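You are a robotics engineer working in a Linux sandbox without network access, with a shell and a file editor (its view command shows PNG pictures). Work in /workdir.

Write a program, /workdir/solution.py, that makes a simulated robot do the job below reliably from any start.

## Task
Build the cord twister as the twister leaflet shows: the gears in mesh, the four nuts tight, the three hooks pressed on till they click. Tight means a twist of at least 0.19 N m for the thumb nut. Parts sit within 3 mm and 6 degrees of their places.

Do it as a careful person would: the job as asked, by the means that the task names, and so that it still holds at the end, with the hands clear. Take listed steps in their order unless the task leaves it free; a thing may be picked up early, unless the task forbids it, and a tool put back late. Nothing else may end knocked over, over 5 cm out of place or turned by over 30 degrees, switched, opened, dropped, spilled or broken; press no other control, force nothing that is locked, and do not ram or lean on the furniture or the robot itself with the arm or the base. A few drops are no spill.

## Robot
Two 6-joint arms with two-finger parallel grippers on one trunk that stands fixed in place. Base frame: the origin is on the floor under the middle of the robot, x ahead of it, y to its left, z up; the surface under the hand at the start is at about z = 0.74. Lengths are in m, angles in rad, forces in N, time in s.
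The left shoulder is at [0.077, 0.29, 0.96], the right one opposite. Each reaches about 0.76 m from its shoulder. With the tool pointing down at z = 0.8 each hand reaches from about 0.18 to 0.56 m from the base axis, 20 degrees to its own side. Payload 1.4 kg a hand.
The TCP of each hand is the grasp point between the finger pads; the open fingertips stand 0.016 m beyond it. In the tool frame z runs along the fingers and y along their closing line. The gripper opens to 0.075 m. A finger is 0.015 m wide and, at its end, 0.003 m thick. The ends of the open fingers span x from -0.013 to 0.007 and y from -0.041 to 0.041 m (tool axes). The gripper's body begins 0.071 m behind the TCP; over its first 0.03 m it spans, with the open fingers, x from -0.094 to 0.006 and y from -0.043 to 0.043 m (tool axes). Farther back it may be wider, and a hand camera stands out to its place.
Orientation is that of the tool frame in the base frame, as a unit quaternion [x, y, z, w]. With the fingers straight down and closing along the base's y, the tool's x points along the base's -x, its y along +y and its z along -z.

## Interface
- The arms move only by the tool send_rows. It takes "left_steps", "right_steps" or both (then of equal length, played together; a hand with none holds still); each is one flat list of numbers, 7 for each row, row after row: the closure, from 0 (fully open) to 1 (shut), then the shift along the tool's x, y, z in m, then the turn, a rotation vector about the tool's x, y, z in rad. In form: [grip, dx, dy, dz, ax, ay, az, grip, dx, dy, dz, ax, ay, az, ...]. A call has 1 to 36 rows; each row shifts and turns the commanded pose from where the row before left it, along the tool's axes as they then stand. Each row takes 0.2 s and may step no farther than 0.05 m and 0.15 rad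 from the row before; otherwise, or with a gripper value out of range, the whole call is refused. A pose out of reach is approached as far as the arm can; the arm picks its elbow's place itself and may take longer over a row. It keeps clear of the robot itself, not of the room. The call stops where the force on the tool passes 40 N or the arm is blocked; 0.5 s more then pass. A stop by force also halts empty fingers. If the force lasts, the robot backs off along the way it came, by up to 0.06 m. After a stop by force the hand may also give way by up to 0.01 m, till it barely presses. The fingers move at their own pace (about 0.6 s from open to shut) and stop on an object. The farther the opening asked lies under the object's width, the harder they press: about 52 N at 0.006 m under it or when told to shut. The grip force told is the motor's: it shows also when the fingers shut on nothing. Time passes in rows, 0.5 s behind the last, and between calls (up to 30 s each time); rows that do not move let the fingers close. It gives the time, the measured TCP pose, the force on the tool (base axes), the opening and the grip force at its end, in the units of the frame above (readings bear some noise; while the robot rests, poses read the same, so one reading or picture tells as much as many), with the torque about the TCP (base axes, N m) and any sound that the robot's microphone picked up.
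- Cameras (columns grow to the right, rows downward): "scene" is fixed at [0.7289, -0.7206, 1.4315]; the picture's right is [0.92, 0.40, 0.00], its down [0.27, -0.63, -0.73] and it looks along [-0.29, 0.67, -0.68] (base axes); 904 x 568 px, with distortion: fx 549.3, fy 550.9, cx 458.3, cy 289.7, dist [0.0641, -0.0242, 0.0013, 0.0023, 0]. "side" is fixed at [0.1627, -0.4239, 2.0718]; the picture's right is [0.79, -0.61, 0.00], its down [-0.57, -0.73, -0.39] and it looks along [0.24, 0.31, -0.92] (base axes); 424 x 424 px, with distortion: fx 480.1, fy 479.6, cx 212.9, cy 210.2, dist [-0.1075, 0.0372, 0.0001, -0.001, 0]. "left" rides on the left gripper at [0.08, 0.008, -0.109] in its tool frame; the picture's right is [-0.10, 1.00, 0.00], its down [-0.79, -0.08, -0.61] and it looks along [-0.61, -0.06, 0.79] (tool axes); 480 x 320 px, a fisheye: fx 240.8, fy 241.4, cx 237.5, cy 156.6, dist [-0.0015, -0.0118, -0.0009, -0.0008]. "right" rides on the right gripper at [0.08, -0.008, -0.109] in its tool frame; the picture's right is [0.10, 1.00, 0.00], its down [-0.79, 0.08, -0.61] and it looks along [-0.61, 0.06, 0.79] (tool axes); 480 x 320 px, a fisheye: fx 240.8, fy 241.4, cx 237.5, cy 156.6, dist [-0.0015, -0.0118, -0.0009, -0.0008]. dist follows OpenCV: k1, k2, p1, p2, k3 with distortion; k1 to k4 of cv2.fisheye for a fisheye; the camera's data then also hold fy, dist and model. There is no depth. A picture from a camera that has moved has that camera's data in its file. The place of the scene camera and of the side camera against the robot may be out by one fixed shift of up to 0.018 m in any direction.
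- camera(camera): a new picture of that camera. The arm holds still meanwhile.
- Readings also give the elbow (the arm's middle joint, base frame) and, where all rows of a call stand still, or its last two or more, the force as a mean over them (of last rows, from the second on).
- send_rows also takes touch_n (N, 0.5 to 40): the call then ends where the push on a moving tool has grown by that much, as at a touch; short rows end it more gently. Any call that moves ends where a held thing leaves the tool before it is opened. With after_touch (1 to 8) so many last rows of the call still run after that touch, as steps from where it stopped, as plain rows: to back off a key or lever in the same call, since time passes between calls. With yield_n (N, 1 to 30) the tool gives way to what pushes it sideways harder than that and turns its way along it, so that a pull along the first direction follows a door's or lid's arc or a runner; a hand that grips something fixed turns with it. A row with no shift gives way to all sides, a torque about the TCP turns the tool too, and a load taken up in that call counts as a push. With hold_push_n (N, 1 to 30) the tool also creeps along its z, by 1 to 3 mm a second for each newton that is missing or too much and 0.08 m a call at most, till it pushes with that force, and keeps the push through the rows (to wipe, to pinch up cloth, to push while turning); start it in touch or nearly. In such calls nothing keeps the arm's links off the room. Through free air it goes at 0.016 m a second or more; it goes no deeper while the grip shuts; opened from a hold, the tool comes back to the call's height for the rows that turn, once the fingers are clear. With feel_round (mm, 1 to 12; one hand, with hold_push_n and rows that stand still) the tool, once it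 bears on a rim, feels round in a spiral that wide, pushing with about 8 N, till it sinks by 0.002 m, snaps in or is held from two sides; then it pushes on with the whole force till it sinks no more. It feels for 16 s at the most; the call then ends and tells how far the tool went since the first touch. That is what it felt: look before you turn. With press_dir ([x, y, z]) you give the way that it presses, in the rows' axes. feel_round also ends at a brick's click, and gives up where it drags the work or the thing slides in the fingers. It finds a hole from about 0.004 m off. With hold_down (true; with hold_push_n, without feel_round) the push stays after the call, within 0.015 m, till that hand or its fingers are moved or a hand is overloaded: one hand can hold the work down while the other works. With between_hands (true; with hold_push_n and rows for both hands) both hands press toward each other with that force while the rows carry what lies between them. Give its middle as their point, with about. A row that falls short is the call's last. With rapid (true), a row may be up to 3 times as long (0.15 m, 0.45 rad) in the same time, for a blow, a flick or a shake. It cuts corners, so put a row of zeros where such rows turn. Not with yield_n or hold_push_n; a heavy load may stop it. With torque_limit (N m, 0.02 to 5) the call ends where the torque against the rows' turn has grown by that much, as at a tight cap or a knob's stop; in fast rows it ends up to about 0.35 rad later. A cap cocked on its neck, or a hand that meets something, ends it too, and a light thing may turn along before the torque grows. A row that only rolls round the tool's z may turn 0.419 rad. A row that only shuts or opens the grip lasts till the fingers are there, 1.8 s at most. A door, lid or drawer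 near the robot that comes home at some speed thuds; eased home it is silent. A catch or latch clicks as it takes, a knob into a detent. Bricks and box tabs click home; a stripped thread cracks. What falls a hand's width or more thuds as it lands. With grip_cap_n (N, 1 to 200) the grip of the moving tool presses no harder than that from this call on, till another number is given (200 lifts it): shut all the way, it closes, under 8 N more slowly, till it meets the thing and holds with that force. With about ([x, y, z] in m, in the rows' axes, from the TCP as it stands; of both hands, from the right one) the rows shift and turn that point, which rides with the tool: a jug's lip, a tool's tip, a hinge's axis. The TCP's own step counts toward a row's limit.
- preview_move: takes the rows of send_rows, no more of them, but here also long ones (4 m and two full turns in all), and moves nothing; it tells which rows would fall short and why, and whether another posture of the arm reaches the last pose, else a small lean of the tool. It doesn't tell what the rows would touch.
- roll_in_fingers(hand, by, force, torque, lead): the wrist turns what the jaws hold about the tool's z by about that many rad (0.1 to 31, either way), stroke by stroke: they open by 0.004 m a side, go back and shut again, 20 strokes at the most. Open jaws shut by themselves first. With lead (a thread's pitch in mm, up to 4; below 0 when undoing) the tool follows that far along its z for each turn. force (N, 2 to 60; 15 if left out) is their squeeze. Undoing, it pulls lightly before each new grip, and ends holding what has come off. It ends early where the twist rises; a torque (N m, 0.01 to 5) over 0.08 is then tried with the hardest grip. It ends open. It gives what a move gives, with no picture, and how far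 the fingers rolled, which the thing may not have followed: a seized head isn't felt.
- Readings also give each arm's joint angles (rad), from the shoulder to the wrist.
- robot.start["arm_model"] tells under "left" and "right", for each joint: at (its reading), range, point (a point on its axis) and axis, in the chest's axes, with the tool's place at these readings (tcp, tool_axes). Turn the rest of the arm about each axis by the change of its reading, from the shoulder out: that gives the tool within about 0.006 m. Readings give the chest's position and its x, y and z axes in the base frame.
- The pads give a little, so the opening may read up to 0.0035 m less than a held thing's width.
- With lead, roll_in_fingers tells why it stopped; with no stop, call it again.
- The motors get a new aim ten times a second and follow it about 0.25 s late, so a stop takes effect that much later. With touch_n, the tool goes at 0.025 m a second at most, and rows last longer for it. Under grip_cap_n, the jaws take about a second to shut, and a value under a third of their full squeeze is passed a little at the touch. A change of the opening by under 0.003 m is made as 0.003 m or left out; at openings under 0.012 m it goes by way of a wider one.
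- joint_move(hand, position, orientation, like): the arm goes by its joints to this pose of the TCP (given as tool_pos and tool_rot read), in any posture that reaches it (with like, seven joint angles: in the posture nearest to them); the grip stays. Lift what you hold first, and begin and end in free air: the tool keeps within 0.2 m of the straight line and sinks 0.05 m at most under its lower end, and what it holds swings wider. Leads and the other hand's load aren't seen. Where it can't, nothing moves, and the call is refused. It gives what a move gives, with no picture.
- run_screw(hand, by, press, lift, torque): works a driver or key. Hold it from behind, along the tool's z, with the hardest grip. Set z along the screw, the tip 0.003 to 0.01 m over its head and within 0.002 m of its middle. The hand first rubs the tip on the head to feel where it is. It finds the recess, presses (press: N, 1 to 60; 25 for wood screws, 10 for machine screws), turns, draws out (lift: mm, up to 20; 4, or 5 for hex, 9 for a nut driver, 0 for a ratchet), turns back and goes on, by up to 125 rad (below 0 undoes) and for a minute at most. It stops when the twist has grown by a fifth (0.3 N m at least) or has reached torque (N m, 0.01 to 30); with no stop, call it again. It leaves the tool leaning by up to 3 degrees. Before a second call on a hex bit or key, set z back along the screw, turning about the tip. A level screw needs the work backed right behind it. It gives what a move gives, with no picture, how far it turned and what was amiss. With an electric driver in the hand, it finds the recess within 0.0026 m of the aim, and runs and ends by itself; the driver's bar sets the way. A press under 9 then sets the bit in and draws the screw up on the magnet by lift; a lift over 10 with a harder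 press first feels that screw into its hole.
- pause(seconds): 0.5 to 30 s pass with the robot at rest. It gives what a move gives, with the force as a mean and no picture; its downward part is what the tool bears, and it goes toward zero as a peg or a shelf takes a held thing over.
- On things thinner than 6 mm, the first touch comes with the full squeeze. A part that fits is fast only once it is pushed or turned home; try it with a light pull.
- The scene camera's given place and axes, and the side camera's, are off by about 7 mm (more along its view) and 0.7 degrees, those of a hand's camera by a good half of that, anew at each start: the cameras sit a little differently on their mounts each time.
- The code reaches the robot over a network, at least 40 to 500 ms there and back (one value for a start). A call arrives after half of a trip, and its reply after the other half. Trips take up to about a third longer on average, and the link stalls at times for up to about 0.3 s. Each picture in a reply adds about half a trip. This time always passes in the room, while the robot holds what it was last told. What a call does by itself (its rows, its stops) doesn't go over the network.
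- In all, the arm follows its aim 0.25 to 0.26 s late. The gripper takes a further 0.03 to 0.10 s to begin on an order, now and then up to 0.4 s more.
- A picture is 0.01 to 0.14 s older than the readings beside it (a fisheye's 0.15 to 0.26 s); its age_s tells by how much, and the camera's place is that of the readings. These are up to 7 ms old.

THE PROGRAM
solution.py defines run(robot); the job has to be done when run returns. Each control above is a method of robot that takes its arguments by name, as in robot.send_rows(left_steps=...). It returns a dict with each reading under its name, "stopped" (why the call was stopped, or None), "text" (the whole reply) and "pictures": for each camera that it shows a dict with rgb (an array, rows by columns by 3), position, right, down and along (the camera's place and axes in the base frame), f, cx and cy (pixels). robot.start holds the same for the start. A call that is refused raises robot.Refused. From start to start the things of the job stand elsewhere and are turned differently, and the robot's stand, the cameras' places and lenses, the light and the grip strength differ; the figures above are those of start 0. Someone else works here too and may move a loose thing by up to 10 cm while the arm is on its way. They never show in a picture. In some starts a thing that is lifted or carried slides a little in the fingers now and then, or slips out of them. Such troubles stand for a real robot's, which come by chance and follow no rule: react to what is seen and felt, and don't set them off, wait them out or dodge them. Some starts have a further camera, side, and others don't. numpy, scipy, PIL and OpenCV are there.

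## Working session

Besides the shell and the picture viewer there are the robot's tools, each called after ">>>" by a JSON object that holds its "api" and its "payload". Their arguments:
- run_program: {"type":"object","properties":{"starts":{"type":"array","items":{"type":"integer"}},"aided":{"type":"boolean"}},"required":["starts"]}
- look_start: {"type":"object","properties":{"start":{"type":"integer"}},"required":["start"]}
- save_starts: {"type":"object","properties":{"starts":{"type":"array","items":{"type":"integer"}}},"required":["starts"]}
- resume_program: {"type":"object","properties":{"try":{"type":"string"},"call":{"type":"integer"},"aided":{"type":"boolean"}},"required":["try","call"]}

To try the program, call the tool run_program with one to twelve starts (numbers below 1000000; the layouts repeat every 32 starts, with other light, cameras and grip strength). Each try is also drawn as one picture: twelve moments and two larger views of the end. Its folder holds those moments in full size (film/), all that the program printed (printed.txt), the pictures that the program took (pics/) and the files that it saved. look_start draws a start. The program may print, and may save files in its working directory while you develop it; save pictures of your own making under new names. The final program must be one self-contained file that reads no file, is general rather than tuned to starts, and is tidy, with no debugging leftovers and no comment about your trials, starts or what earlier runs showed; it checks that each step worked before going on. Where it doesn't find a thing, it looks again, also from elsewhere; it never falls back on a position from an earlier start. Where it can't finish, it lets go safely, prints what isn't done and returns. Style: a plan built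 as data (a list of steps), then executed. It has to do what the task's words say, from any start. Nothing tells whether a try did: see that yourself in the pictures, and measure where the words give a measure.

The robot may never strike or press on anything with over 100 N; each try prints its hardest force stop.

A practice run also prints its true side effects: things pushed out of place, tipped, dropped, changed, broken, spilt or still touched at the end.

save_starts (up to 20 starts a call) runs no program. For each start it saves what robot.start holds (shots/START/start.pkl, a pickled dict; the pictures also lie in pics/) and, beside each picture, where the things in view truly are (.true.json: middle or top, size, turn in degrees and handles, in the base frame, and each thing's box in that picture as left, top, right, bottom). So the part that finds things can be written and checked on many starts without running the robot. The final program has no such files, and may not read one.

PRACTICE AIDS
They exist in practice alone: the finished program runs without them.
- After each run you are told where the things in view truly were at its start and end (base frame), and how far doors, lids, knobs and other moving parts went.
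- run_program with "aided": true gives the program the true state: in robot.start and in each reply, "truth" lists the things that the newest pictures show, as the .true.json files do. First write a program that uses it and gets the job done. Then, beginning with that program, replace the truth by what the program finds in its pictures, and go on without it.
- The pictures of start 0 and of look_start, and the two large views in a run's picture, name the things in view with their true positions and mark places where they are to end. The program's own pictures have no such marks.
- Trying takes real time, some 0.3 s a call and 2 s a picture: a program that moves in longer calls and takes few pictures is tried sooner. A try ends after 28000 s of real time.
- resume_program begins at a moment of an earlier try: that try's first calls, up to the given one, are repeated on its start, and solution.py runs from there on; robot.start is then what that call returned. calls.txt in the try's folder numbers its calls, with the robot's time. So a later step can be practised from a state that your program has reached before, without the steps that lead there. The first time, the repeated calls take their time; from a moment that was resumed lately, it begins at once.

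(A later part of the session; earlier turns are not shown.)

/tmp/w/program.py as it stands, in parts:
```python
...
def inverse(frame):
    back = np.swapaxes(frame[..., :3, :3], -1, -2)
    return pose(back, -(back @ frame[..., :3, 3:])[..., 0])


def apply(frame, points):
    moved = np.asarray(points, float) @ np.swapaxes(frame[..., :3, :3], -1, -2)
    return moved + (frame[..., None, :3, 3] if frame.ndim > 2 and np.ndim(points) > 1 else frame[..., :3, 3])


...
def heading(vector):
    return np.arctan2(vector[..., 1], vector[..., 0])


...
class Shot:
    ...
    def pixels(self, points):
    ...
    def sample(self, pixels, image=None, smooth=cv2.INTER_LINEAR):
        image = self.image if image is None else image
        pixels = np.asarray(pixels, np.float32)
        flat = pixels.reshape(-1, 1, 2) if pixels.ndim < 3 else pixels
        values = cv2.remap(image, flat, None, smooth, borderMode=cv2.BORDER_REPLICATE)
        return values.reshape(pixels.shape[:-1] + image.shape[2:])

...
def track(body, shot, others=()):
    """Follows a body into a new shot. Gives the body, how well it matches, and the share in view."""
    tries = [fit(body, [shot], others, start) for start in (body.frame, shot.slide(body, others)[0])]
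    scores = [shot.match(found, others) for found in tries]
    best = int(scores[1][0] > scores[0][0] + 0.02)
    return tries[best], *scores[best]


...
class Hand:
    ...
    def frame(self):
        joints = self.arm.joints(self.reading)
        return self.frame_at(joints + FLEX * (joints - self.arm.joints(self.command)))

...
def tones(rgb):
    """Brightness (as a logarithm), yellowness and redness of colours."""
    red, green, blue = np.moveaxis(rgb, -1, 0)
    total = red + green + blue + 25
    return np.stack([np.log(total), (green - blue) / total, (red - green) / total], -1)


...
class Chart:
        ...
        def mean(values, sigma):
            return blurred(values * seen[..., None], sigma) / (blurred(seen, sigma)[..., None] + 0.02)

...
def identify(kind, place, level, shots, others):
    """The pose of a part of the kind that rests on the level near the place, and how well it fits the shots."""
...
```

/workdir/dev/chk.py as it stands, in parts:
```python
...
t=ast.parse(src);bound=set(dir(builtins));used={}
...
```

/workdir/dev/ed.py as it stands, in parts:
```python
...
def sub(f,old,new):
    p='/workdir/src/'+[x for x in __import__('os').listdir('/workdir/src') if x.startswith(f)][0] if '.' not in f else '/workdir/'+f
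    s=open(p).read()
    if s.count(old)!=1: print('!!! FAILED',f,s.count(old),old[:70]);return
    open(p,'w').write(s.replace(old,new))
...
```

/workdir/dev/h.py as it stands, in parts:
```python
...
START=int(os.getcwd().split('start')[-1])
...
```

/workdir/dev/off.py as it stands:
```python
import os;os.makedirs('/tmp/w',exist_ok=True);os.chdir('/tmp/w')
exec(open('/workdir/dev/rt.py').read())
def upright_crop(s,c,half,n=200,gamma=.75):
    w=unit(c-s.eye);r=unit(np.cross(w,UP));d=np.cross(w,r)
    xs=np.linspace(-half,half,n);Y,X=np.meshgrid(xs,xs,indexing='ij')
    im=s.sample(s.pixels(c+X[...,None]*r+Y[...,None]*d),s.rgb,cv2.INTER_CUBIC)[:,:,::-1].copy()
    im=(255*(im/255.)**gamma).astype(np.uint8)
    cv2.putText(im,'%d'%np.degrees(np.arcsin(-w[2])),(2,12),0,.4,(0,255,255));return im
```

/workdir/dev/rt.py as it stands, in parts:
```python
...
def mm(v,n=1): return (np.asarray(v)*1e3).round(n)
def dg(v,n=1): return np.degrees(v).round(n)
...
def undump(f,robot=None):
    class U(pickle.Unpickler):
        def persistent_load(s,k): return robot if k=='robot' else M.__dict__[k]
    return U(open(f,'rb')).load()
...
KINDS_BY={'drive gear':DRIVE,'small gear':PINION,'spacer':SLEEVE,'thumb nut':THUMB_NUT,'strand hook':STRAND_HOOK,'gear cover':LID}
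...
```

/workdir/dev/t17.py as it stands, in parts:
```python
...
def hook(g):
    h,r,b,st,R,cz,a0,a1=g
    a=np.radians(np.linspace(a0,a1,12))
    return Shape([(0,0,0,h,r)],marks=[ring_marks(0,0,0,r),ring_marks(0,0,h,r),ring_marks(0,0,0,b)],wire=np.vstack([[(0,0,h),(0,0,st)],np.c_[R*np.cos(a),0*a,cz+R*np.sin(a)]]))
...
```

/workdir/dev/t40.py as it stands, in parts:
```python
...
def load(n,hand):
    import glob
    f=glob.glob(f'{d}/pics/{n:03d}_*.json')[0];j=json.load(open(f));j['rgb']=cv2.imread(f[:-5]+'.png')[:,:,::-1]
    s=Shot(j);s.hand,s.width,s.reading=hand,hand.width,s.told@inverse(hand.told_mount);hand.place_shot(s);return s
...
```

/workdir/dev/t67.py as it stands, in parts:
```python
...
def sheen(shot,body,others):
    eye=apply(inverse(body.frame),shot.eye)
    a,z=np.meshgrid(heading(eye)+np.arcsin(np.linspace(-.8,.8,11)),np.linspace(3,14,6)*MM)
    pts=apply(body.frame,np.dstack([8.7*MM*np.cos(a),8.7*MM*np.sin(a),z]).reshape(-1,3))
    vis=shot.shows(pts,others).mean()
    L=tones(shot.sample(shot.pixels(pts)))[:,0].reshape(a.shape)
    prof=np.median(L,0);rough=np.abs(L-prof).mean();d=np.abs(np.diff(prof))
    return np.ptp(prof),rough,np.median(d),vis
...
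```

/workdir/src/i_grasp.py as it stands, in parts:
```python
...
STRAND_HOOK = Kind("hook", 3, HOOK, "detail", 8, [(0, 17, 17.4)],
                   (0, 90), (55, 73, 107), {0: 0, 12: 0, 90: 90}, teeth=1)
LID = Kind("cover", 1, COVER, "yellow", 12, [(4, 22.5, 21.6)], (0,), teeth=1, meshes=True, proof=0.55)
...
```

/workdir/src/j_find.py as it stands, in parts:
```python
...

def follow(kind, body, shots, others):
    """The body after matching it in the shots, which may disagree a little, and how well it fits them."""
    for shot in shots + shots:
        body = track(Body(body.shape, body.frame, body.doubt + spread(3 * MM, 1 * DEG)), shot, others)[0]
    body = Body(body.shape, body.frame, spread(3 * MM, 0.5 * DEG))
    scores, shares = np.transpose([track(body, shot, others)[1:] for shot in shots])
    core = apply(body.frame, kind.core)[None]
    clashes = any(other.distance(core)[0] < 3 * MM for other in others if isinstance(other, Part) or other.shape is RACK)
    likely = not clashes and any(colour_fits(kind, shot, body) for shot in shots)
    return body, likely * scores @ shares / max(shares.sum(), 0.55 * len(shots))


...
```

```bash
cd /workdir && cat src/o_build.py; cat dev/h.py
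```

```text
# ---------------------------------------------------------------- assembly

class Seat:
    """Where a part belongs, in mm: its origin in the base's axes, how far above that it meets its mate, and how much
    of that way is screwed."""

    def __init__(self, kind, x, y, z, depth, thread=0):
        self.kind, self.place, self.depth, self.thread = kind, np.array([x, y, z]) * MM, depth * MM, thread * MM


# The offsets (mm), along and across the camera's line of sight, at which a part is tried on its mate. Under a push
# the soft wrist lets it creep away from the camera, so most of them lie on the near side.
TAPS = [(-0.3, 0), (-0.3, 0), (-1.3, 0), (-2.4, 0), (0.8, 0), (-1, 1.2), (-1, -1.2), (0, 0), (-3.5, 0), (2.2, 0),
        (0.5, 1.5), (0.5, -1.5), (-2.4, 1.3), (-2.4, -1.3)]
TIGHT = 0.28
# The grips (N) at which the fingers slip on a nut before its thread can come to harm.
RUNNING_GRIP, FINAL_GRIP = 30, 45
STROKE_GAP, STROKE_LIFT, STROKE_STEP = 14 * MM, 2.5 * MM, 0.22
BRISK = dict(rapid=True, twist=0.3)


class Builder(Fetcher):
    """Fits the parts to their seats."""

    def fitted(self, kind):
        return [part for part in self.parts if part.kind is kind and part.seat]

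    def sight_base(self, shot):
        """The base as this shot places it; once the cover is on and hides it, by way of the cover."""
        mark, held = (self.fitted(LID) or [self.base])[0], [body for hand in self.hands for body in hand.held()]
        guess = Body(mark.shape, mark.frame, spread(1.5 * MM, 0.3 * DEG))
        body, score, _ = track(guess, shot, self.others(mark) + held)
        if score < LEAST_FIT or np.linalg.norm(body.middle - mark.middle) > 4.5 * MM:
            body = guess
        return Body(BASE, body.frame @ inverse(mark.frame) @ self.base.frame, body.doubt)

    def seat_frame(self, seat, base):
        """The frame of a seated part; a small gear is turned so that its teeth fall between the drive gear's."""
        spin = 0.0
        if seat.kind is PINION:
            side, drive = heading(seat.place), heading((inverse(self.base.frame) @ self.fitted(DRIVE)[0].frame)[:3, 0])
            spin = side + np.pi + (side - drive) * DRIVE.teeth / PINION.teeth + np.pi / PINION.teeth
        return base @ pose(about("z", spin), seat.place)

    def gauge(self, part, seat, shot, high):
        """Whether the shot shows the part on the seat's axis, less than high above the seat. If so, notes its pose."""
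        base = self.sight_base(shot)
        spin = about("z", heading((inverse(self.base.frame) @ part.frame)[:3, 0]))
        doubt = spread(np.array([0.4, 0.4, 2.5]) * MM, np.array([0.7, 0.7, 4]) * DEG) + base.doubt
        guesses = [Body(part.shape, base.frame @ pose(spin, seat.place + rise * MM * UP), doubt) for rise in (0, 5, 10)]
        body, score, _ = max((track(guess, shot, self.others(part)) for guess in guesses), key=lambda found: found[1])
        local = inverse(base.frame) @ body.frame
        height = local[2, 3] - seat.place[2]
        if score < LEAST_FIT or not -2.5 * MM < height < high + 2.2 * MM:
            return False
        place = seat.place + np.clip(height, 0, seat.thread) * UP
        part.frame = self.base.frame @ pose(about("z", heading(local[:3, 0])), place)
        part.seat, part.unsure = seat, False
        return True

    def is_seated(self, part, seat, shots, high):
        """Gauges the part in the shots, and in further ones before it says no."""
        for count in range(3):
            if len(shots) == count:
                distance = 0.11 + 1.5 * max(part.shape.radius, 0.04)
                shots.append(self.look_at(part.middle, distance, unlike=shots, skip=[part]))
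            if self.gauge(part, seat, shots[-1], high):
                return True
        return False

    def moves_for(self, parts, goals):
        """Next moves that take the parts toward the goals, with their costs and parts. It stops at a good one."""
        options = []
        for regrasp, good_enough in ((False, 3), (True, 7)):
            for part in parts:
                move = plan_move(self.hands, part, goals, self.free_spots(part) if regrasp else [],
                                 lambda hand: self.obstacles(hand, [part]))
                options += [(move.cost, part, move)] if move else []
                if move and move.cost < good_enough:
                    break
            if any(cost < good_enough + 2 for cost, _, _ in options):
                break
        return options

    def choose(self, seat):
        """The part that is easiest to bring to the seat, and its next move; no move if it had to be pushed first.

        A part that has come to lie on the base is in the way, and goes first. If none can be had, it may be that a mark
        on the bench was taken for a part, so the bench is searched for one more.
        """
        kind = seat.kind
        goal = shifted(self.seat_frame(seat, self.base.frame), seat.thread * UP)
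        goals = [(goal, 0)] + [(shifted(goal, 12 * MM * UP), 0.4)] * (kind is SLEEVE)
        loose = sorted((part for part in self.parts if part.kind is kind and not part.seat),
                       key=lambda part: np.linalg.norm(part.middle - goal[:3, 3]))
        strays = [part for part in loose if Body(TWISTER, self.base.frame).distance(part.middle[None])[0] < 5 * MM]
        for parts in (strays, loose):
            options = self.moves_for(parts, goals)
            if all(cost > 12 for cost, _, _ in options) and any(self.push(part) for part in parts):
                return None, None
            if options:
                return min(options, key=lambda option: option[0])[1:]
        self.search(kind, self.sweep(self.on_bench(SWEEP, -30), 75), more=1)
        raise Trouble(f"no hand can bring a {kind.name} to its place")

    def fit(self, seat):
        """Brings a part to the seat, by way of pushes and free spots if need be."""
        middle = apply(self.seat_frame(seat, self.base.frame), seat.kind.shape.middle)
        for part in self.parts:
            upright = part.frame[2, 2] > 0.9 or seat.kind.flips
            if part.kind is seat.kind and upright and np.linalg.norm(part.middle - middle) < 12 * MM:
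                if part.seat or seat.kind is not STRAND_HOOK and self.is_seated(part, seat, [], seat.thread):
                    return
        for _ in range(12):
            part, move = self.choose(seat)
            if move:
                hand = move.hand
                hand.tried.append(move.pick)
                self.pick(part, move)
                hand.tried[-1] = move.put
                if move.final:
                    return self.insert(move, seat)
                self.set_down(hand, carried(move.put, move.put @ hand.load.frame, move.goal), move.put_way)
                hand.tried.pop()
                self.look_anew(part)
        raise Trouble(f"the {seat.kind.name} does not come to lie so that it can be fitted")

    def sight_seat(self, seat, shot):
        """The base as this shot places it at the seat; for a hook, that is by the end of its shaft."""
        base = self.sight_base(shot).frame
        if seat.kind is STRAND_HOOK:
            shaft = Body(SHAFT_END, base @ pose(place=seat.place * [1, 1, 0]), spread(np.array([1, 1, 0.4]) * MM, 0.1 * DEG))
            screens = self.fitted(LID) + [body for hand in self.hands for body in hand.held()]
            found, score, share = track(shaft, shot, screens)
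            if score > GOOD_FIT and share > 0.7:
                return shifted(base, found.middle - shaft.middle)
        return base

    def cross_check(self, hand, seat, base, shot):
        """Corrects the held part's pose by the partner's shot. base is where the hand's own camera has the base."""
        load = hand.load
        shot.blockers.append(Body(hand_shape(hand.width), hand.frame))
        shot.tool = shot.blockers[-1].frame = self.sight_seat(seat, shot) @ inverse(base) @ hand.frame
        depth = np.r_[3 * MM * unit(load.middle - hand.mount[:3, 3]), 0, 0, 0]
        load.doubt = load.doubt + np.outer(depth, depth) + spread(0.3 * MM + 0.015 * load.shape.radius, 0.7 * DEG)
        self.inspect(hand, shot)

    def line_up(self, hand, seat, tool, height, watched):
        """Holds the part at the height above the seat, on its axis. Gives the tool pose that would seat it.

        One camera hardly tells how far away things are; if the part is watched, the partner's looks on from the side.
        """
        kind = seat.kind
        for _ in range(4):
            shot = hand.look()
            self.inspect(hand, shot)
            if kind is PINION:
                self.gauge(self.fitted(DRIVE)[0], self.fitted(DRIVE)[0].seat, shot, 0)
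            base = self.sight_seat(seat, shot)
            if watched:
                self.cross_check(hand, seat, base, self.partner(hand).look())
            tool = carried(tool, tool @ hand.load.frame, self.seat_frame(seat, base), kind.teeth * kind.meshes)
            self.check_room(hand, shifted(tool, min(seat.depth, 12 * MM) * UP))
            miss = difference(shifted(tool, height * UP), hand.frame)
            hand.settle(shifted(tool, height * UP), 1.5 * MM, 2)
            if np.linalg.norm(miss[:3]) < 5 * MM and np.linalg.norm(miss[3:]) < 2 * DEG:
                break
        return tool

    def watch(self, hand, seat):
        """Brings the partner's camera to look at the seat from the side. Tells whether it got there."""
        target = apply(self.base.frame, seat.place + (seat.depth + 6 * MM) * UP)
        eye = apply(hand.frame, hand.mount[:3, 3])
        try:
            self.travel(*self.viewpoint(target, 0.19 + seat.kind.shape.radius, 40, [eye], 75), rest=3)
        except Trouble:
            return False
        return True

    def check_room(self, hand, tool):
        if hand.margin(tool) < 0 or clearance(hand.balls(hand.width), tool[None], self.obstacles(hand))[0] < -2 * MM:
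            raise Trouble(f"the {hand.part.kind.name} sits askew in the fingers")

    def insert(self, move, seat):
        hand, part, kind = move.hand, move.hand.part, seat.kind
        if move.goal[2, 2] < 0:
            hand.load.frame = flipped(hand.load.frame, kind)
        goal = self.seat_frame(seat, self.base.frame)
        tool = carried(move.put, move.put @ hand.load.frame, goal, kind.teeth * kind.meshes)
        self.check_room(hand, shifted(tool, min(seat.depth, 12 * MM) * UP))
        self.travel(hand, shifted(tool, (seat.depth + 12 * MM) * UP), rest=3)
        rest = max(move.goal[2, 3] - goal[2, 3], 0) if move.goal[2, 2] > 0 else 12 * MM
        watched = False
        for count, (along, across) in enumerate(TAPS):
            if count == (kind is not LID):
                watched = self.watch(hand, seat)
            tool = self.line_up(hand, seat, tool, seat.depth + 11 * MM, watched)
            hand.exit = hand.aim
            sight = about("z", heading(goal[:3, 3] - apply(tool, hand.mount[:3, 3])))
            if self.enter(hand, shifted(tool, seat.depth * UP + sight @ [along, across, 0] * MM)):
                if self.click_on(hand, tool) if kind is STRAND_HOOK else self.slide_on(hand, seat, tool, rest):
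                    break
            hand.withdraw()
        else:
            raise Trouble(f"the {kind.name} does not go into its place")
        self.let_go(hand, move.put_way)
        if not self.is_seated(part, seat, [hand.look()], seat.thread) and not hand.clicked:
            raise Trouble(f"the {kind.name} is not in its place")
        part.seat, part.unsure = seat, False
        hand.tried.pop()

    def enter(self, hand, rim):
        """Lowers the part onto its mate, which it meets at the tool pose rim. Tells whether it sinks in."""
        floor = rim[2, 3] - 4.5 * MM
        if hand.lower(floor, line=shifted(rim, 1.5 * MM * UP)):
            hand.press((5, 8, 11), floor)
            return not hand.lower(floor)
        return True

    def slide_on(self, hand, seat, tool, rest):
        """Lowers the part along its mate till it is at the height rest over the seat. Tells whether it got there."""
        floor = tool[2, 3] + rest
        for reach in (0, 1, 1.7, 2.5):
            if reach:
                self.jiggle(hand, reach * MM, 5 * DEG * reach * (seat.kind is PINION))
            if not hand.lower(floor + 10 * MM, 7 * MM):
                hand.lower(floor - 3 * MM)
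            if np.linalg.norm(difference(hand.frame @ hand.load.frame, tool @ hand.load.frame)[:2]) > 5 * MM:
                break
            if hand.frame[2, 3] < floor + 3.5 * MM:
                hand.ease()
                return True
        return False

    def jiggle(self, hand, reach, twist):
        """Moves the held part round in a small circle and turns it to and fro, without easing off."""
        aim, centre = hand.aim, (hand.frame @ hand.load.frame)[:3, 3]
        hand.go([shifted(swung(aim, centre, twist * np.sin(angle) * UP), reach * np.r_[np.cos(angle), np.sin(angle), 0])
                 for angle in np.linspace(0, 2 * np.pi, 13)] + [aim], rest=2)

    def click_on(self, hand, tool):
        """Presses the hook on with a growing force. Tells whether it clicked."""
        hand.lower(tool[2, 3] + 2 * MM)
        hand.press(range(6, 31, 2), tool[2, 3] - 12 * MM)
        return hand.clicked

    def plan_strokes(self, nut):
        """The hand, its grasp of the nut and the headings between which it can turn that the farthest."""
        yaws = np.radians(np.arange(180, -181, -5))
        frames = pose(about("z", yaws), apply(self.base.frame, nut.seat.place + STROKE_LIFT * UP))
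        options = []
        for hand in self.hands:
            for grasp, flaw in zip(THUMB_NUT.grasps, THUMB_NUT.flaws):
                if grasp[2, 2] < -0.3 and grasp[2, 0] < 0.3:
                    free = np.minimum(hand.margin(frames @ grasp), hand.margin(shifted(frames @ grasp, 25 * MM * UP))) > 0.05
                    options.append((stroke_cost(yaws[longest_run(free)], grasp, flaw), hand, grasp, flaw, free))
        best = (np.inf,)
        for cost, hand, grasp, flaw, free in sorted(options, key=lambda option: option[0]):
            if cost >= best[0]:
                break
            balls, bodies = hand.balls(THUMB_NUT.widths[0] + STROKE_GAP), self.obstacles(hand, [nut])
            free[free] = clearance(balls, frames[free] @ grasp, bodies) > 4 * MM
            span = yaws[longest_run(free)]
            span = span[max(0, (len(span) - 25) // 2):][:25]
            best = min(best, (stroke_cost(span, grasp, flaw), hand, grasp, span), key=lambda option: option[0])
        if np.isinf(best[0]):
            raise Trouble("no hand can turn the nut")
        return best[1], best[2], best[3][0], best[3][-1]

    def tighten(self, seat):
        """Runs the nut down stroke by stroke, and then turns it slowly till it is tight."""
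        self.fit(seat)
        nut = next(part for part in self.parts if part.seat is seat)
        hand, grasp, first, last = self.plan_strokes(nut)
        width, centre = THUMB_NUT.widths[0], apply(self.base.frame, seat.place + STROKE_LIFT * UP)
        wide = width + STROKE_GAP

        def tools(start, end):
            yaws = np.linspace(start, end, 2 + int(abs(end - start) / STROKE_STEP))[1:]
            return list(pose(about("z", yaws), centre) @ grasp)

        def twist():
            return hand.torque[2] + np.cross(hand.frame[:3, 3] - centre, hand.force)[2]

        def take_anew(yaw, squeeze):
            frames = [hand.aim] + tools(yaw, first) + tools(first, first) * 2
            hand.go(frames, gaps=[wide] * (len(frames) - 1) + [0], grip_cap_n=squeeze, **BRISK)
            hand.exit = shifted(hand.aim, 30 * MM * UP)
            if abs(hand.width + 1.5 * MM - width) > 3 * MM:
                nut.seat, nut.unsure = None, True
                raise Trouble(f"the fingers closed to {hand.width / MM:.0f} mm on the nut")

        def swing(start, end, **options):
            """Turns the nut. Gives the heading that it got to, and whether it was stopped."""
            stopped = hand.play(tools(start, end), rest=2, **options)
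            yaw = start + wrap(heading((hand.frame @ inverse(grasp))[:3, 0]) - start)
            hand.exit = shifted(hand.aim, 30 * MM * UP)
            return yaw, stopped

        def comes_tight():
            for yaw in np.arange(first - 5 * DEG, max(last, first - 61 * DEG), -5 * DEG):
                swing(yaw, yaw)
                firm.append(twist() > TIGHT)
                if sum(firm[-2:]) == 2 or sum(firm) > 3:
                    return yaw, True
            return yaw, False

        hand.gap, yaw, firm = wide, (first + last) / 2, []
        shot = self.look_from(hand, shifted(tools(yaw, yaw)[0], 25 * MM * UP))
        centre = apply(self.sight_base(shot).frame, seat.place + STROKE_LIFT * UP)
        hand.exit = hand.aim
        hand.go(tools(yaw, yaw), stride=8 * MM)
        for _ in range(int(9 * 2 * np.pi / (first - last)) + 4):
            take_anew(yaw, RUNNING_GRIP)
            yaw, stopped = swing(first, last, torque_limit=0.2, **BRISK)
            if stopped or twist() > 0.6 * TIGHT:
                take_anew(yaw, FINAL_GRIP)
                yaw, tight = comes_tight()
                if tight:
                    break
        else:
            raise Trouble("the nut does not come tight")
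        hand.set_gap(wide, rest=1, grip_cap_n=200)
        hand.withdraw()
        if not self.is_seated(nut, seat, [hand.look()], 0):
            raise Trouble("the nut binds before it is down")


def longest_run(flags):
    """The slice of the longest run of true flags."""
    edges = np.flatnonzero(np.diff(np.r_[0, flags, 0])).reshape(-1, 2)
    return slice(*max(edges, key=lambda run: run[1] - run[0], default=(0, 0)))


def stroke_cost(yaws, grasp, flaw):
    if len(yaws) < 5:
        return np.inf
    return 2.1 / min(yaws[0] - yaws[-1], 2.1) + 2 * (1 + grasp[2, 2]) + 2 * flaw
# full-plan harness with logs and checkpoints. set RESUME={start:(try,step)} / STOP before exec
exec(open('/workdir/dev/rt.py').read())
START=int(os.getcwd().split('start')[-1])
def _things(r):
    t=r.last_truth;return t['things'] if isinstance(t,dict) else (t or [])
def nearest_truth(r,kind,c):
    T=[t for t in _things(r) if KINDS_BY.get(t['name']) is kind]
    if not T: return 'no truth'
    t=min(T,key=lambda t:np.linalg.norm(np.array(t['centre'])-c));return f"TRUE {mm(np.array(t['centre'])-c,0)} tilt {t['tilt']} yaw {t['yaw']}"
def wrapfn(owner,name,after=None,before=None,quiet=False):
    f=getattr(owner,name)
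    def g(*a,**k):
        if before: before(*a,**k)
        v=VERBOSE[0];t0=time.process_time()
        if quiet: VERBOSE[0]=0
        try: r=f(*a,**k)
        finally: VERBOSE[0]=v
        if after: after(r,time.process_time()-t0,*a,**k)
        return r
    g.__name__=f.__name__;g.__qualname__=f.__qualname__;g.__module__=f.__module__;setattr(owner,name,g)
def ov(shot,body,others,tag):
    n=len(TRACKS);TRACKS.append(0);os.makedirs('ov',exist_ok=True)
    half=min(200,int(max(body.shape.radius*1.3,.03)*240/np.linalg.norm(body.middle-shot.eye)));z=max(2,int(round(150/half)))
    im=draw(shot,[body],z,others,centre=body.middle,half=half,gamma=.75);cv2.putText(im,f'{n} {tag}',(3,14),0,.5,(0,255,255));cv2.imwrite(f'ov/{n:03d}.jpg',im);return n
def tiltof(T): return round(float(np.degrees(np.arctan2(-T[2,0],-T[2,2]))))
def _id(r,t,kind,place,level,shots,others):
    n=[ov(s,_track(Body(kind.shape,r[0].frame,spread(.003,.01)),s,others)[0],others,f'id {r[1]:.2f}') for s in shots]
    os.makedirs('id',exist_ok=True);dump((kind,place,level,shots,others,_things(ROBOT[0])),f'id/{n[0]:03d}.pkl')
    say(f'  IDENT ov{n} {kind.name} at {mm(r[0].middle,0)} asked {mm(place,0)} sc {r[1]:.2f} tilt {dg(np.arccos(r[0].frame[2,2]),0)} head {dg(heading(r[0].frame[:3,2]),0)} {t:.1f}s',nearest_truth(ROBOT[0],kind,r[0].middle))
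wrapfn(M,'identify',_id,quiet=True);wrapfn(M,'follow',quiet=True)
def _pm(m,t,hands,part,goals,spots,obs):
    if spots or goals[0][0] is not part.frame or not is_easy(m): say(f'  PLAN {part.kind.name} at {mm(part.middle,0)} spots {len(spots)} {t:.1f}s ->',m and f'{m.hand.side} cost {m.cost:.1f} w {m.width*1e3:.0f} tilt {tiltof(m.pick)}>{tiltof(m.put)} final {m.final} to {mm(m.goal[:3,3],0)}')
wrapfn(M,'plan_move',_pm)
_ins={}
def _insb(c,hand,shot):
    _ins['f']=hand.load.frame;os.makedirs('ins',exist_ok=True);dump((hand.load,hand.part.kind,shot,c.others(),_things(ROBOT[0])),f'ins/{len(TRACKS):03d}.pkl')
def _insa(r,t,c,hand,shot):
    v=shot.from_tool();o=[Body(b.shape,inverse(shot.tool)@b.frame) for b in c.others()];sc,sh=v.match(hand.load,o)
    say(f'  INSPECT ov{ov(v,hand.load,o,"held")} sc {sc:.2f} sh {sh:.2f} moved {pdiff(hand.load.frame,_ins["f"])} at {mm(hand.load.frame[:3,3])} tilt {dg(np.arccos((shot.tool@hand.load.frame)[2,2]))}',nearest_truth(ROBOT[0],hand.part.kind,apply(shot.tool,hand.load.middle)))
wrapfn(M.Handler,'inspect',_insa,_insb,quiet=True)
def _ga(r,t,c,part,seat,shot,high):
    B=_sb[0];_l=max(LASTT[-3:],key=lambda e:e[1]);_lt=((inverse(B)@_l[0].frame)[:3,3]-seat.place,_l[1]);b=Body(part.shape,B@inverse(c.base.frame)@part.frame)
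    say(f'  GAUGE ov{ov(shot,b,c.others(part),"gauge")} {part.kind.name} {r} h {mm(_lt[0][2])} sc {_lt[1]:.2f}/ {shot.match(b,c.others(part))[0]:.2f}',nearest_truth(ROBOT[0],part.kind,part.middle))
wrapfn(M.Builder,'gauge',_ga,quiet=True)
_sb=[None]
def _sba(r,t,c,shot): _sb[0]=r.frame;say('  SIGHT',pdiff(r.frame,c.base.frame),mm(np.sqrt(np.diag(r.doubt))[:3]))
wrapfn(M.Builder,'sight_base',_sba,quiet=True)
def _wa(r,t,c,h,s):
    o=c.partner(h);e=apply(o.frame,o.mount[:3,3]);e1=apply(h.frame,h.mount[:3,3]);m=h.held()[0].middle;NOTE.append('W' if r else 'noW')
    say(f'  WATCH {r} {t:.1f}s dist {mm(np.linalg.norm(m-e),0)} elev {dg(np.arcsin(unit(e-m)[2]),0)} apart {dg(np.arccos(unit(e-m)@unit(e1-m)),0)}')
wrapfn(M.Builder,'watch',_wa)
wrapfn(M.Builder,'cross_check',before=lambda c,h,s,b,shot:(os.makedirs('cc',exist_ok=True),dump((c,h.side,s,b,shot),f'cc/{len(TRACKS):03d}.pkl'),say('  CROSS')))
wrapfn(M.Builder,'sight_seat',lambda r,t,c,s,shot:s.kind is STRAND_HOOK and say('  SHAFT',pdiff(r,_sb[0])),quiet=True)
wrapfn(M.Builder,'plan_strokes',lambda r,t,c,n:say(f'  STROKES {r[0].side} tilt {tiltof(r[1])} at {mm(r[1][:3,3])} {dg(r[2])}..{dg(r[3])} {t:.1f}s'))
wrapfn(M.Builder,'line_up',lambda r,t,c,h,s,tool,height,w:say('  LINED',pdiff(h.frame,r)))
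wrapfn(M.Builder,'slide_on',lambda r,t,c,h,s,tool,rest:say('  SLID',r,pdiff(h.frame,tool),'rest',mm(rest)))
wrapfn(M.Builder,'click_on',lambda r,t,c,h,tool:(say('  CLICK',r,pdiff(h.frame,tool)),NOTE.append('snap' if r else 'JAM')))
wrapfn(M.Builder,'enter',lambda r,t,c,h,rim:(say('  ENTER',r,pdiff(h.frame@h.load.frame,rim@h.load.frame),'F',h.force),NOTE.append(h.part.kind.name[-3:] if r else 'x')))
def _pp(f,t,c,p): say(f'  PUSH {p.kind.name} at {mm(apply(inverse(c.base.frame),p.middle),0)} {t:.0f}s',f and f'{f[0].side} gap {f[1]} tilt {dg(np.arccos(-f[2][2,2]),0)} q {dg(f[0].joints(f[2]),0)} by {mm(f[3],0)}');NOTE.append('push' if f else 'nopush')
wrapfn(M,'plan_push',_pp)
_easef=M.Hand.ease
def _ease(h):
    if h.load is not None: say('  EASE F',h.force,'axis',dg((h.frame@h.load.frame)[:2,2]),'z',mm((h.frame@h.load.frame)[:3,3]))
    _easef(h)
_ease.__name__='ease';M.Hand.ease=_ease
wrapfn(M.Builder,'jiggle',before=lambda c,h,r,t:(say('  JIGGLE',mm(r)),NOTE.append('jig')))
_lowf=M.Hand.lower
def _low(h,bottom,step=.0025,line=None):
    if line is None: return _lowf(h,bottom,step)
    tr=[];go=h.go
    def g(*a,**k): go(*a,**k);tr.append(difference(h.frame@h.load.frame,line@h.load.frame))
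    h.go=g
    try: r=_lowf(h,bottom,step,line)
    finally: del h.go
    fr=[d for d in tr if d[2]>-.001] or tr[:1]
    say(f'  TAP {h.part.kind.name} {"blocked" if r else "IN"} free {mm(fr[-1][:3])} {dg(fr[-1][3:])} end {mm(tr[-1][:3])} tilt {tiltof(h.frame)}');return r
_low.__name__='lower';M.Hand.lower=_low
ROBOT=[None];NOTE=[]
def _print(*a): say('!!!',*a);print(f'#{ROBOT[0].n}',*a)
M.print=_print
def run(robot):
    t0=time.time();res=globals().get('RESUME',{}).get(START);VERBOSE[0]=2
    if res:
        d=f'/workdir/runs/{res[0]}_start{START}';n=int([l for l in open(d+'/log.txt') if l.startswith(f'== checkpoint {res[1]} ')][-1].split()[4])
        robot=Spy(robot,n);builder,k=undump(f'{d}/cp_{res[1]}.pkl',robot),res[1]
        plan=builder.plan
    else:
        robot=Spy(robot);builder=Builder(robot);plan=builder.plan=[s for s in M.make_plan() if not globals().get('SKIP',lambda n:False)(s[0])];k=0
    ROBOT[0]=robot
    try:
        if 'experiment' in globals(): return experiment(robot,builder,plan)
        while plan and k<globals().get('STOP',99):
            dump(builder,f'cp_{k}.pkl');say(f'== checkpoint {k} call {robot.n} {plan[0][0]} real {time.time()-t0:.0f} cpu {time.process_time():.0f} MB {__import__("resource").getrusage(0).ru_maxrss//1024}')
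            if not M.carry_out(builder,*plan[0]): break
            plan.pop(0);k+=1
        dump(builder,f'cp_{k}e.pkl');say(f'== checkpoint {k}e call {robot.n}')
        M.carry_out(builder,'clear',M.clear_hands)
    except Exception:
        say(traceback.format_exc());print(traceback.format_exc().split('\n')[-2:])
    print('left',len(plan),plan and plan[0][0],' '.join(NOTE),f'calls {robot.n} real {time.time()-t0:.0f} cpu {time.process_time():.0f} MB {__import__("resource").getrusage(0).ru_maxrss//1024}')
```

```bash
cd /workdir && cat > dev/t68.py <<'E'
import pickle,numpy as np
rows=pickle.load(open('/tmp/hookfeat.pkl','rb'))
for ok in (True,False):
    R=[r for r in rows if r[0]==ok]
    f=np.array([((r[2][:,2]-r[2][:,1])).max() for r in R]);s=np.array([r[1] for r in R]);t=np.array([r[7] for r in R])
    o=np.argsort(f if ok else -f)
    print(ok,len(R))
    for k in o[:16]: print('  f %.3f s %.2f tilt %.0f'%(f[k],s[k],t[k]),R[k][2][:,2].round(3),R[k][2][:,1].round(3),R[k][2][:,3].round(1),R[k][4][2:-4],'d %.0f'%(R[k][5]*1e3))
    print(' score quantiles',np.quantile(s,[0,.05,.1,.25,.5,.9,1]).round(2),'f q',np.quantile(f,[0,.05,.1,.25,.5,.9,1]).round(3))
E
python dev/t68.py
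```

```text
True 149
  f -0.129 s 0.37 tilt 89 [0.024 0.032] [0.203 0.161] [1. 1.] 4_start39/id/036 d 12
  f -0.038 s 0.51 tilt 3 [0.053 0.02 ] [0.111 0.058] [1. 1.] 4_start42/id/140 d 6
  f -0.029 s 0.46 tilt 1 [0.012 0.006] [0.04  0.046] [1. 1.] 4_start45/id/155 d 3
  f -0.026 s 0.48 tilt 3 [0.013 0.013 0.015] [0.039 0.047 0.063] [1. 1. 1.] 4_start45/id/157 d 3
  f -0.023 s 0.60 tilt 2 [0.014 0.056] [0.059 0.079] [1. 1.] 5_start36/id/182 d 4
  f -0.016 s 0.57 tilt 3 [0.03  0.008] [0.045 0.053] [1. 1.] 3_start19/id/028 d 5
  f -0.006 s 0.59 tilt 1 [0.036 0.011] [0.042 0.046] [1. 1.] 4_start44/id/191 d 3
  f 0.001 s 0.46 tilt 2 [0.047 0.031 0.034] [0.046 0.061 0.086] [1. 1. 1.] 3_start27/id/049 d 4
  f 0.002 s 0.38 tilt 80 [0.036 0.081] [0.082 0.079] [1. 1.] 4_start42/id/163 d 4
  f 0.007 s 0.53 tilt 80 [0.037 0.036] [0.029 0.031] [1. 1.] 3_start27/id/044 d 2
  f 0.009 s 0.69 tilt 90 [0.131 0.051] [0.122 0.1  ] [0.6 1. ] 3_start15/id/047 d 3
  f 0.015 s 0.58 tilt 88 [0.021 0.031] [0.016 0.016] [1. 1.] 4_start45/id/028 d 4
  f 0.015 s 0.56 tilt 89 [0.055 0.073] [0.101 0.058] [1. 1.] 4_start44/id/026 d 3
  f 0.022 s 0.55 tilt 93 [0.128 0.133] [0.199 0.11 ] [1. 1.] 5_start40/id/026 d 2
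  f 0.025 s 0.54 tilt 89 [0.04  0.073] [0.141 0.048] [1. 1.] 5_start44/id/026 d 3
  f 0.029 s 0.68 tilt 90 [0.151 0.034 0.08 ] [0.122 0.105 0.058] [0.6 1.  1. ] 3_start15/id/049 d 5
 score quantiles [0.37 0.45 0.47 0.54 0.58 0.65 0.73] f q [-0.129  0.001  0.029  0.056  0.096  0.148  0.232]
False 28
  f 0.145 s 0.47 tilt 95 [0.064 0.168] [0.011 0.024] [1. 1.] 4_start39/id/031 d 21
  f 0.050 s 0.39 tilt 12 [0.057 0.026 0.013] [0.007 0.036 0.014] [0.7 1.  0. ] 3_start19/id/035 d 121
  f 0.045 s 0.35 tilt 78 [0.031 0.021 0.122] [0.125 0.102 0.077] [0.1 0.4 0.7] 4_start39/id/063 d 186
  f 0.023 s 0.41 tilt 88 [0.051 0.064 0.091] [0.075 0.075 0.069] [1. 1. 1.] 4_start39/id/053 d 501
  f 0.014 s 0.38 tilt 91 [0.03  0.098] [0.077 0.084] [0.  0.5] 4_start48/id/036 d 357
  f 0.010 s 0.30 tilt 92 [0.02  0.02  0.007] [0.056 0.01  0.018] [1. 1. 1.] 4_start48/id/055 d 377
  f 0.007 s 0.30 tilt 75 [0.01  0.021] [0.018 0.013] [1. 1.] 4_start39/id/041 d 412
  f 0.007 s 0.35 tilt 115 [0.008 0.074] [0.011 0.067] [1. 1.] 3_start15/id/059 d 48
  f 0.006 s 0.31 tilt 74 [0.061 0.107] [0.056 0.208] [1. 1.] 5_start36/id/030 d 109
  f 0.002 s 0.52 tilt 74 [0.01  0.015 0.012] [0.027 0.028 0.01 ] [0.8 0.8 0.5] 5_start61/id/047 d 132
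  f -0.007 s 0.30 tilt 90 [0.005 0.155 0.02 ] [0.012 0.271 0.038] [1.  0.5 1. ] 4_start39/id/058 d 283
  f -0.017 s 0.38 tilt 88 [0.047 0.044] [0.064 0.08 ] [1. 1.] 4_start39/id/051 d 496
  f -0.018 s 0.46 tilt 49 [0.032 0.022] [0.05  0.113] [1. 1.] 3_start15/id/065 d 20
  f -0.019 s 0.36 tilt 87 [0.129 0.045 0.009] [0.539 0.185 0.028] [0.7 0.3 0.1] 5_start61/id/053 d 73
  f -0.020 s 0.39 tilt 91 [0.031 0.054] [0.051 0.078] [0.5 0.9] 3_start19/id/033 d 121
  f -0.025 s 0.43 tilt 55 [0.008 0.01 ] [0.033 0.046] [1. 1.] 5_start61/id/045 d 109
 score quantiles [0.3  0.3  0.3  0.32 0.36 0.46 0.52] f q [-0.192 -0.105 -0.095 -0.07  -0.02   0.029  0.145]
```

```bash
cd /workdir && cat > /tmp/e.py <<'E'
exec(open('/workdir/dev/ed.py').read())
sub('j_find','''def follow(kind, body, shots, others):''','''def sheen(shot, hook):
    """By how much the brightness of the hook's barrel changes more round it than along it, as that of bare metal does."""
    facing = heading(apply(inverse(hook.frame), shot.eye))
    angle, z = np.meshgrid(facing + np.arcsin(np.linspace(-0.8, 0.8, 11)), np.linspace(3, 14, 6))
    points = apply(hook.frame, np.dstack([8.7 * np.cos(angle), 8.7 * np.sin(angle), z]) * MM)
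    light = tones(shot.sample(shot.pixels(points)))[..., 0]
    profile = np.median(light, 0)
    return np.median(abs(np.diff(profile))) - abs(light - profile).mean()


def follow(kind, body, shots, others):''')
sub('j_find','''    scores, shares = np.transpose([track(body, shot, others)[1:] for shot in shots])
''','''    bodies, scores, shares = map(np.array, zip(*[track(body, shot, others) for shot in shots]))
    if kind is STRAND_HOOK and body.frame[2, 2] < 0.99:
        scores += 2.5 * np.clip(max(map(sheen, shots, bodies)) - 0.035, -0.04, 0.02)
''')
sub('i_grasp','{0: 0, 12: 0, 90: 90}, teeth=1)','{0: 0, 12: 0, 90: 90}, teeth=1, proof=0.45)')
E
python /tmp/e.py; cat dev/ed.py; cat dev/t45.py; cat dev/t48.py; cat dev/mock.py; ls dev | tail -30; cat dev/t66.py
```

```text
import sys
def sub(f,old,new):
    p='/workdir/src/'+[x for x in __import__('os').listdir('/workdir/src') if x.startswith(f)][0] if '.' not in f else '/workdir/'+f
    s=open(p).read()
    if s.count(old)!=1: print('!!! FAILED',f,s.count(old),old[:70]);return
    open(p,'w').write(s.replace(old,new))
def cut(f,start,end,new):
    p='/workdir/src/'+[x for x in __import__('os').listdir('/workdir/src') if x.startswith(f)][0] if '.' not in f else '/workdir/'+f
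    s=open(p).read()
    if s.count(start)!=1: print('!!! FAILED',f,s.count(start),start[:70]);return
    i=s.index(start);j=s.index(end,i+1) if end else len(s)
    open(p,'w').write(s[:i]+new+s[j:])
exec(open('/workdir/dev/mock.py').read())
for i in map(int,sys.argv[1:]):
    cell=mock(i);o=[]
    for p in cell.parts:
        r=pickable(cell,p)
        if r is None or r[0]>3: o.append(f'{p.kind.name[-4:]}{local(cell,p)} t{round(dg(np.arccos(p.frame[2,2])))} d{min(np.hypot(*(p.middle-h.arm.root)[:2]) for h in cell.hands)*100:.0f} {r}')
    print(i,mm(cell.base.frame[:2,3],0).astype(int).tolist(),' | '.join(o),flush=True)
exec(open('/workdir/dev/mock.py').read())
def rollof(h,T): return int(dg(h.joints(T)[5]))
for i in map(int,sys.argv[1:]):
    cell=mock(i);tw=Body(TWISTER,cell.base.frame);out=[]
    for p in list(cell.parts):
        if p.kind in(LID,PINION) or local(cell,p)[0]<0 or is_easy(cell.grip_on(p,[tw])): continue
        o=f'{p.kind.name[-4:]}{local(cell,p)}'
        for n in range(14):
            if n and is_easy(cell.grip_on(p,[tw])): o+=' OK';break
            m=cell.grip_on(p,[q for q in cell.parts if q is not p])
            if is_easy(m): o+=f' PICK{m.cost:.0f}';cell.parts.remove(p);break
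            t0=time.time();f=plan_push(cell,p)
            if f is None: o+=f' STUCK({m and round(m.cost)}) {time.time()-t0:.0f}s';break
            h,gap,T,sh=f;p.frame=shifted(p.frame,sh);h.tried.append(T)
            low=apply(p.frame,p.shape.skin)[:,2].min();p.frame=shifted(p.frame,UP*min(0,bench_level(cell.base,p.middle)-low))
            o+=f' >{local(cell,p)}{h.side[0]}t{int(dg(np.arccos(-T[2,2])))}r{rollof(h,T)}g{gap*1e3:.0f}:{time.time()-t0:.0f}s'
        else: o+=' ENDLESS'
        out.append(o)
    print(i,' | '.join(out).replace(', ',','),flush=True)
exec(open('/workdir/dev/off.py').read())
import truthlib
def mock(i):
    st,T=truthlib.load(i);cell=Builder(type('r',(),{'start':st}))
    cv=np.array([t for t in T if t['name']=='gear cover'][0]['centre'])
    cell.set_base(Body(BASE,pose(place=[cv[0]-.035,cv[1]+.224,PLATE_LEVEL])))
    cell.fixtures[-1]=Body(LEAFLET,cell.base.frame@pose(place=LEAFLET_PLACE))
    for h in cell.hands: h.command=h.reading=cell.rest_pose(h)
    for t in T:
        k=KINDS_BY[t['name']];R=about('z',np.radians(t['yaw']+(90 if k is LID else 0)))@about('y',np.radians(t['tilt']))
        F=pose(R,np.array(t['centre'])-R@k.shape.middle)
        p=Part(k,F,spread(.001,.01))
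        if t['tilt']>3:
            low=apply(F,k.shape.skin)[:,2].min();lv=min((TABLE_LEVEL,MAT_LEVEL,.786),key=lambda v:abs(v-low))
            if abs(lv-low)<.0045: p.frame=shifted(F,UP*(lv-low))
        cell.parts.append(p)
    cell.beware()
    return cell
def tilt(T): return int(round(np.degrees(np.arctan2(-T[2,0],-T[2,2]))))
def local(cell,p): return mm(apply(inverse(cell.base.frame),p.middle),0)[:2].astype(int).tolist()
def pickable(cell,p):
    axes=p.frame[:3,:3];level=np.arctan2(-axes[2,1],-axes[2,0]) if abs(axes[2,2])<.99 else 0.
    try: s=Stances(cell.hands,p.kind,spins(p.frame,level),p.kind.grasps,p.kind.widths)
    except Exception as e: return None
    c=s.cost+p.kind.flaws[s.grasp];o=np.argsort(c)
    for ch in np.array_split(o,1+len(o)//200):
        if len(ch): s.check(ch,lambda h:cell.obstacles(h,[p]))
        c=np.where(s.checked,s.cost+p.kind.flaws[s.grasp],np.inf)
        if np.isfinite(c).any(): return round(c.min(),1),tilt(s.tools[c.argmin()])
    return None
t48.py
t5.py
t50.py
t51.py
t52.py
t53.py
t54.py
t55.py
t56.py
t57.py
t58.py
t6.py
t60.py
t61.py
t62.py
t63.py
t64.py
t65.py
t66.py
t67.py
t68.py
t7.py
t8.py
t9.py
taps.py
tg.py
tg2.py
v0.py
x1.py
xlib.py
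exec(open('/workdir/dev/off.py').read())
R=[]
for f in sorted(glob.glob('/workdir/runs/035_*/ins/*.pkl')):
    load,kind,shot,oth,T=undump(f)
    if kind is not THUMB_NUT: continue
    view=shot.from_tool();others=[Body(b.shape,inverse(shot.tool)@b.frame) for b in oth]
    doubt=load.doubt+spread(np.array([0.3,0.05,0.3])*MM,0.3*DEG)+spin_doubt(load.frame,1.5*DEG)
    best,sc,sh=track(Body(load.shape,load.frame,doubt),view,others)
    fl=track(Body(NUT,best.frame@pose(FLIPPED,2*THUMB_NUT.core),doubt),view,others)[0]
    a,b=view.evidence(best,others),view.evidence(fl,others)
    R.append((b-1.2*a,a,b,sc,sh,f[18:]))
for r in sorted(R,reverse=True)[:14]: print('%.1f a %.1f b %.1f sc %.2f sh %.2f %s'%r)
print(len(R))
```

```bash
cd /workdir && (time python dev/t48.py 1 3 4 11 15 19 > /tmp/a.txt) 2>&1 | grep real & cd /workdir && (time python dev/t48.py 21 24 27 28 30 > /tmp/b.txt) 2>&1 | grep real; wait; cat /tmp/a.txt /tmp/b.txt; python dev/t45.py 27 30 19 | cut -c1-400
```

```text
real	0m47.799s
real	0m56.529s
1 hook[55,323] >[2,376]lt42r-36g0:2s OK | hook[106,175] >[106,220]lt36r17g75:4s OK |  nut[122,-38] >[114,-67]lt57r-57g75:4s >[109,-76]lt54r-88g75:3s >[70,-98]rt51r78g0:2s >[-46,-129]rt45r-90g0:1s OK
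3  nut[108,-43] >[108,-73]lt54r-28g75:5s >[101,-80]lt45r-67g0:4s >[75,-95]rt69r82g75:2s >[-26,-122]rt54r-76g0:1s OK
4 hook[175,251] >[175,341]lt66r-71g75:1s >[90,426]lt63r-71g0:0s OK
11  nut[120,-111] >[77,-99]rt63r-78g75:1s >[12,-137]rt51r-88g0:1s OK
15 hook[123,177] >[100,264]lt42r41g0:4s >[13,287]lt51r-62g0:0s OK | hook[137,53] >[137,113]lt60r-45g75:1s >[137,173]lt51r36g75:1s >[137,263]lt36r88g0:1s >[137,353]lt51r62g0:0s >[21,384]lt60r-78g0:0s OK
19 hook[124,24] >[124,54]lt54r17g75:2s >[94,106]lt48r-48g0:1s >[-26,106]lt42r-103g0:0s OK
21 hook[116,239] >[44,258]lt48r-79g0:0s OK |  nut[127,3] >[127,123]lt63r-58g75:4s >[157,175]lt39r-106g0:3s OK
24 hook[125,213] >[24,240]lt57r-74g75:1s OK | hook[130,37] >[137,44]lt42r67g0:3s >[137,104]lt57r54g75:1s >[160,191]lt51r26g75:2s >[137,278]lt60r-53g75:1s >[137,368]lt45r-94g0:0s >[17,368]lt51r-91g0:0s OK
27 acer[149,-64] STUCK(None) 1s | hook[115,184] >[96,256]lt45r64g0:5s OK | hook[127,46] >[137,43]lt51r-84g75:4s >[168,159]lt63r69g75:1s >[168,279]lt63r-65g75:1s >[137,395]lt57r-4g75:1s >[17,395]lt57r-90g0:1s OK
28 hook[98,-54] >[98,-84]lt48r-4g75:4s STUCK(None) 1s | hook[107,264] >[20,287]lt48r-90g0:1s OK | hook[115,312] >[-1,343]lt48r-79g0:1s OK
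30 acer[119,-51] STUCK(None) 1s
27 [587, 17] acer[149, -64] t90 d72 None | hook[115, 184] t90 d65 None | hook[127, 46] t54 d70 None
30 [637, 67] acer[119, -51] t0 d75 None | hook[-68, 323] t87 d52 None | hook[-1, 124] t90 d59 (np.float64(3.1), 20)
19 [587, 117] hook[124, 24] t90 d67 None
```

```bash
cd /workdir && python dev/chk.py && cat > solution.py <<'E'
LIMIT=3300
SKIP=lambda n:n.startswith('tighten') and n[-1]!='41'[START%2]
exec(open('/workdir/dev/h.py').read())
E
cat > /tmp/t.py <<'E'
exec(open('/workdir/dev/off.py').read())
for f in ['runs/035_start61/id/047.pkl','runs/035_start61/id/045.pkl','runs/034_start39/id/036.pkl','runs/034_start39/id/031.pkl','runs/035_start44/id/026.pkl','runs/034_start45/id/155.pkl','runs/034_start42/id/163.pkl']:
    kind,place,level,shots,others,T=undump('/workdir/'+f)
    b,s=identify(kind,place,level,shots,others)
    d=min(np.linalg.norm(np.array(t['centre'])-b.middle) for t in T if KINDS_BY.get(t['name']) is kind)
    print(f,round(s,2),mm(d,0),dg(np.arccos(b.frame[2,2])))
E
python /tmp/t.py; cp -r src bak/08
```

```text
undefined {}
unused []
self.x undefined set()
attrs unused set()
long [1264, 1675, 1839, 2377] lines 2405
runs/035_start61/id/047.pkl 0.4 127.0 3.4
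runs/035_start61/id/045.pkl 0.33 113.0 55.0
runs/034_start39/id/036.pkl 0.34 20.0 1.9
runs/034_start39/id/031.pkl 0.52 25.0 95.5
runs/035_start44/id/026.pkl 0.51 4.0 89.4
runs/034_start45/id/155.pkl 0.47 7.0 2.8
runs/034_start42/id/163.pkl 0.3 9.0 83.2
```

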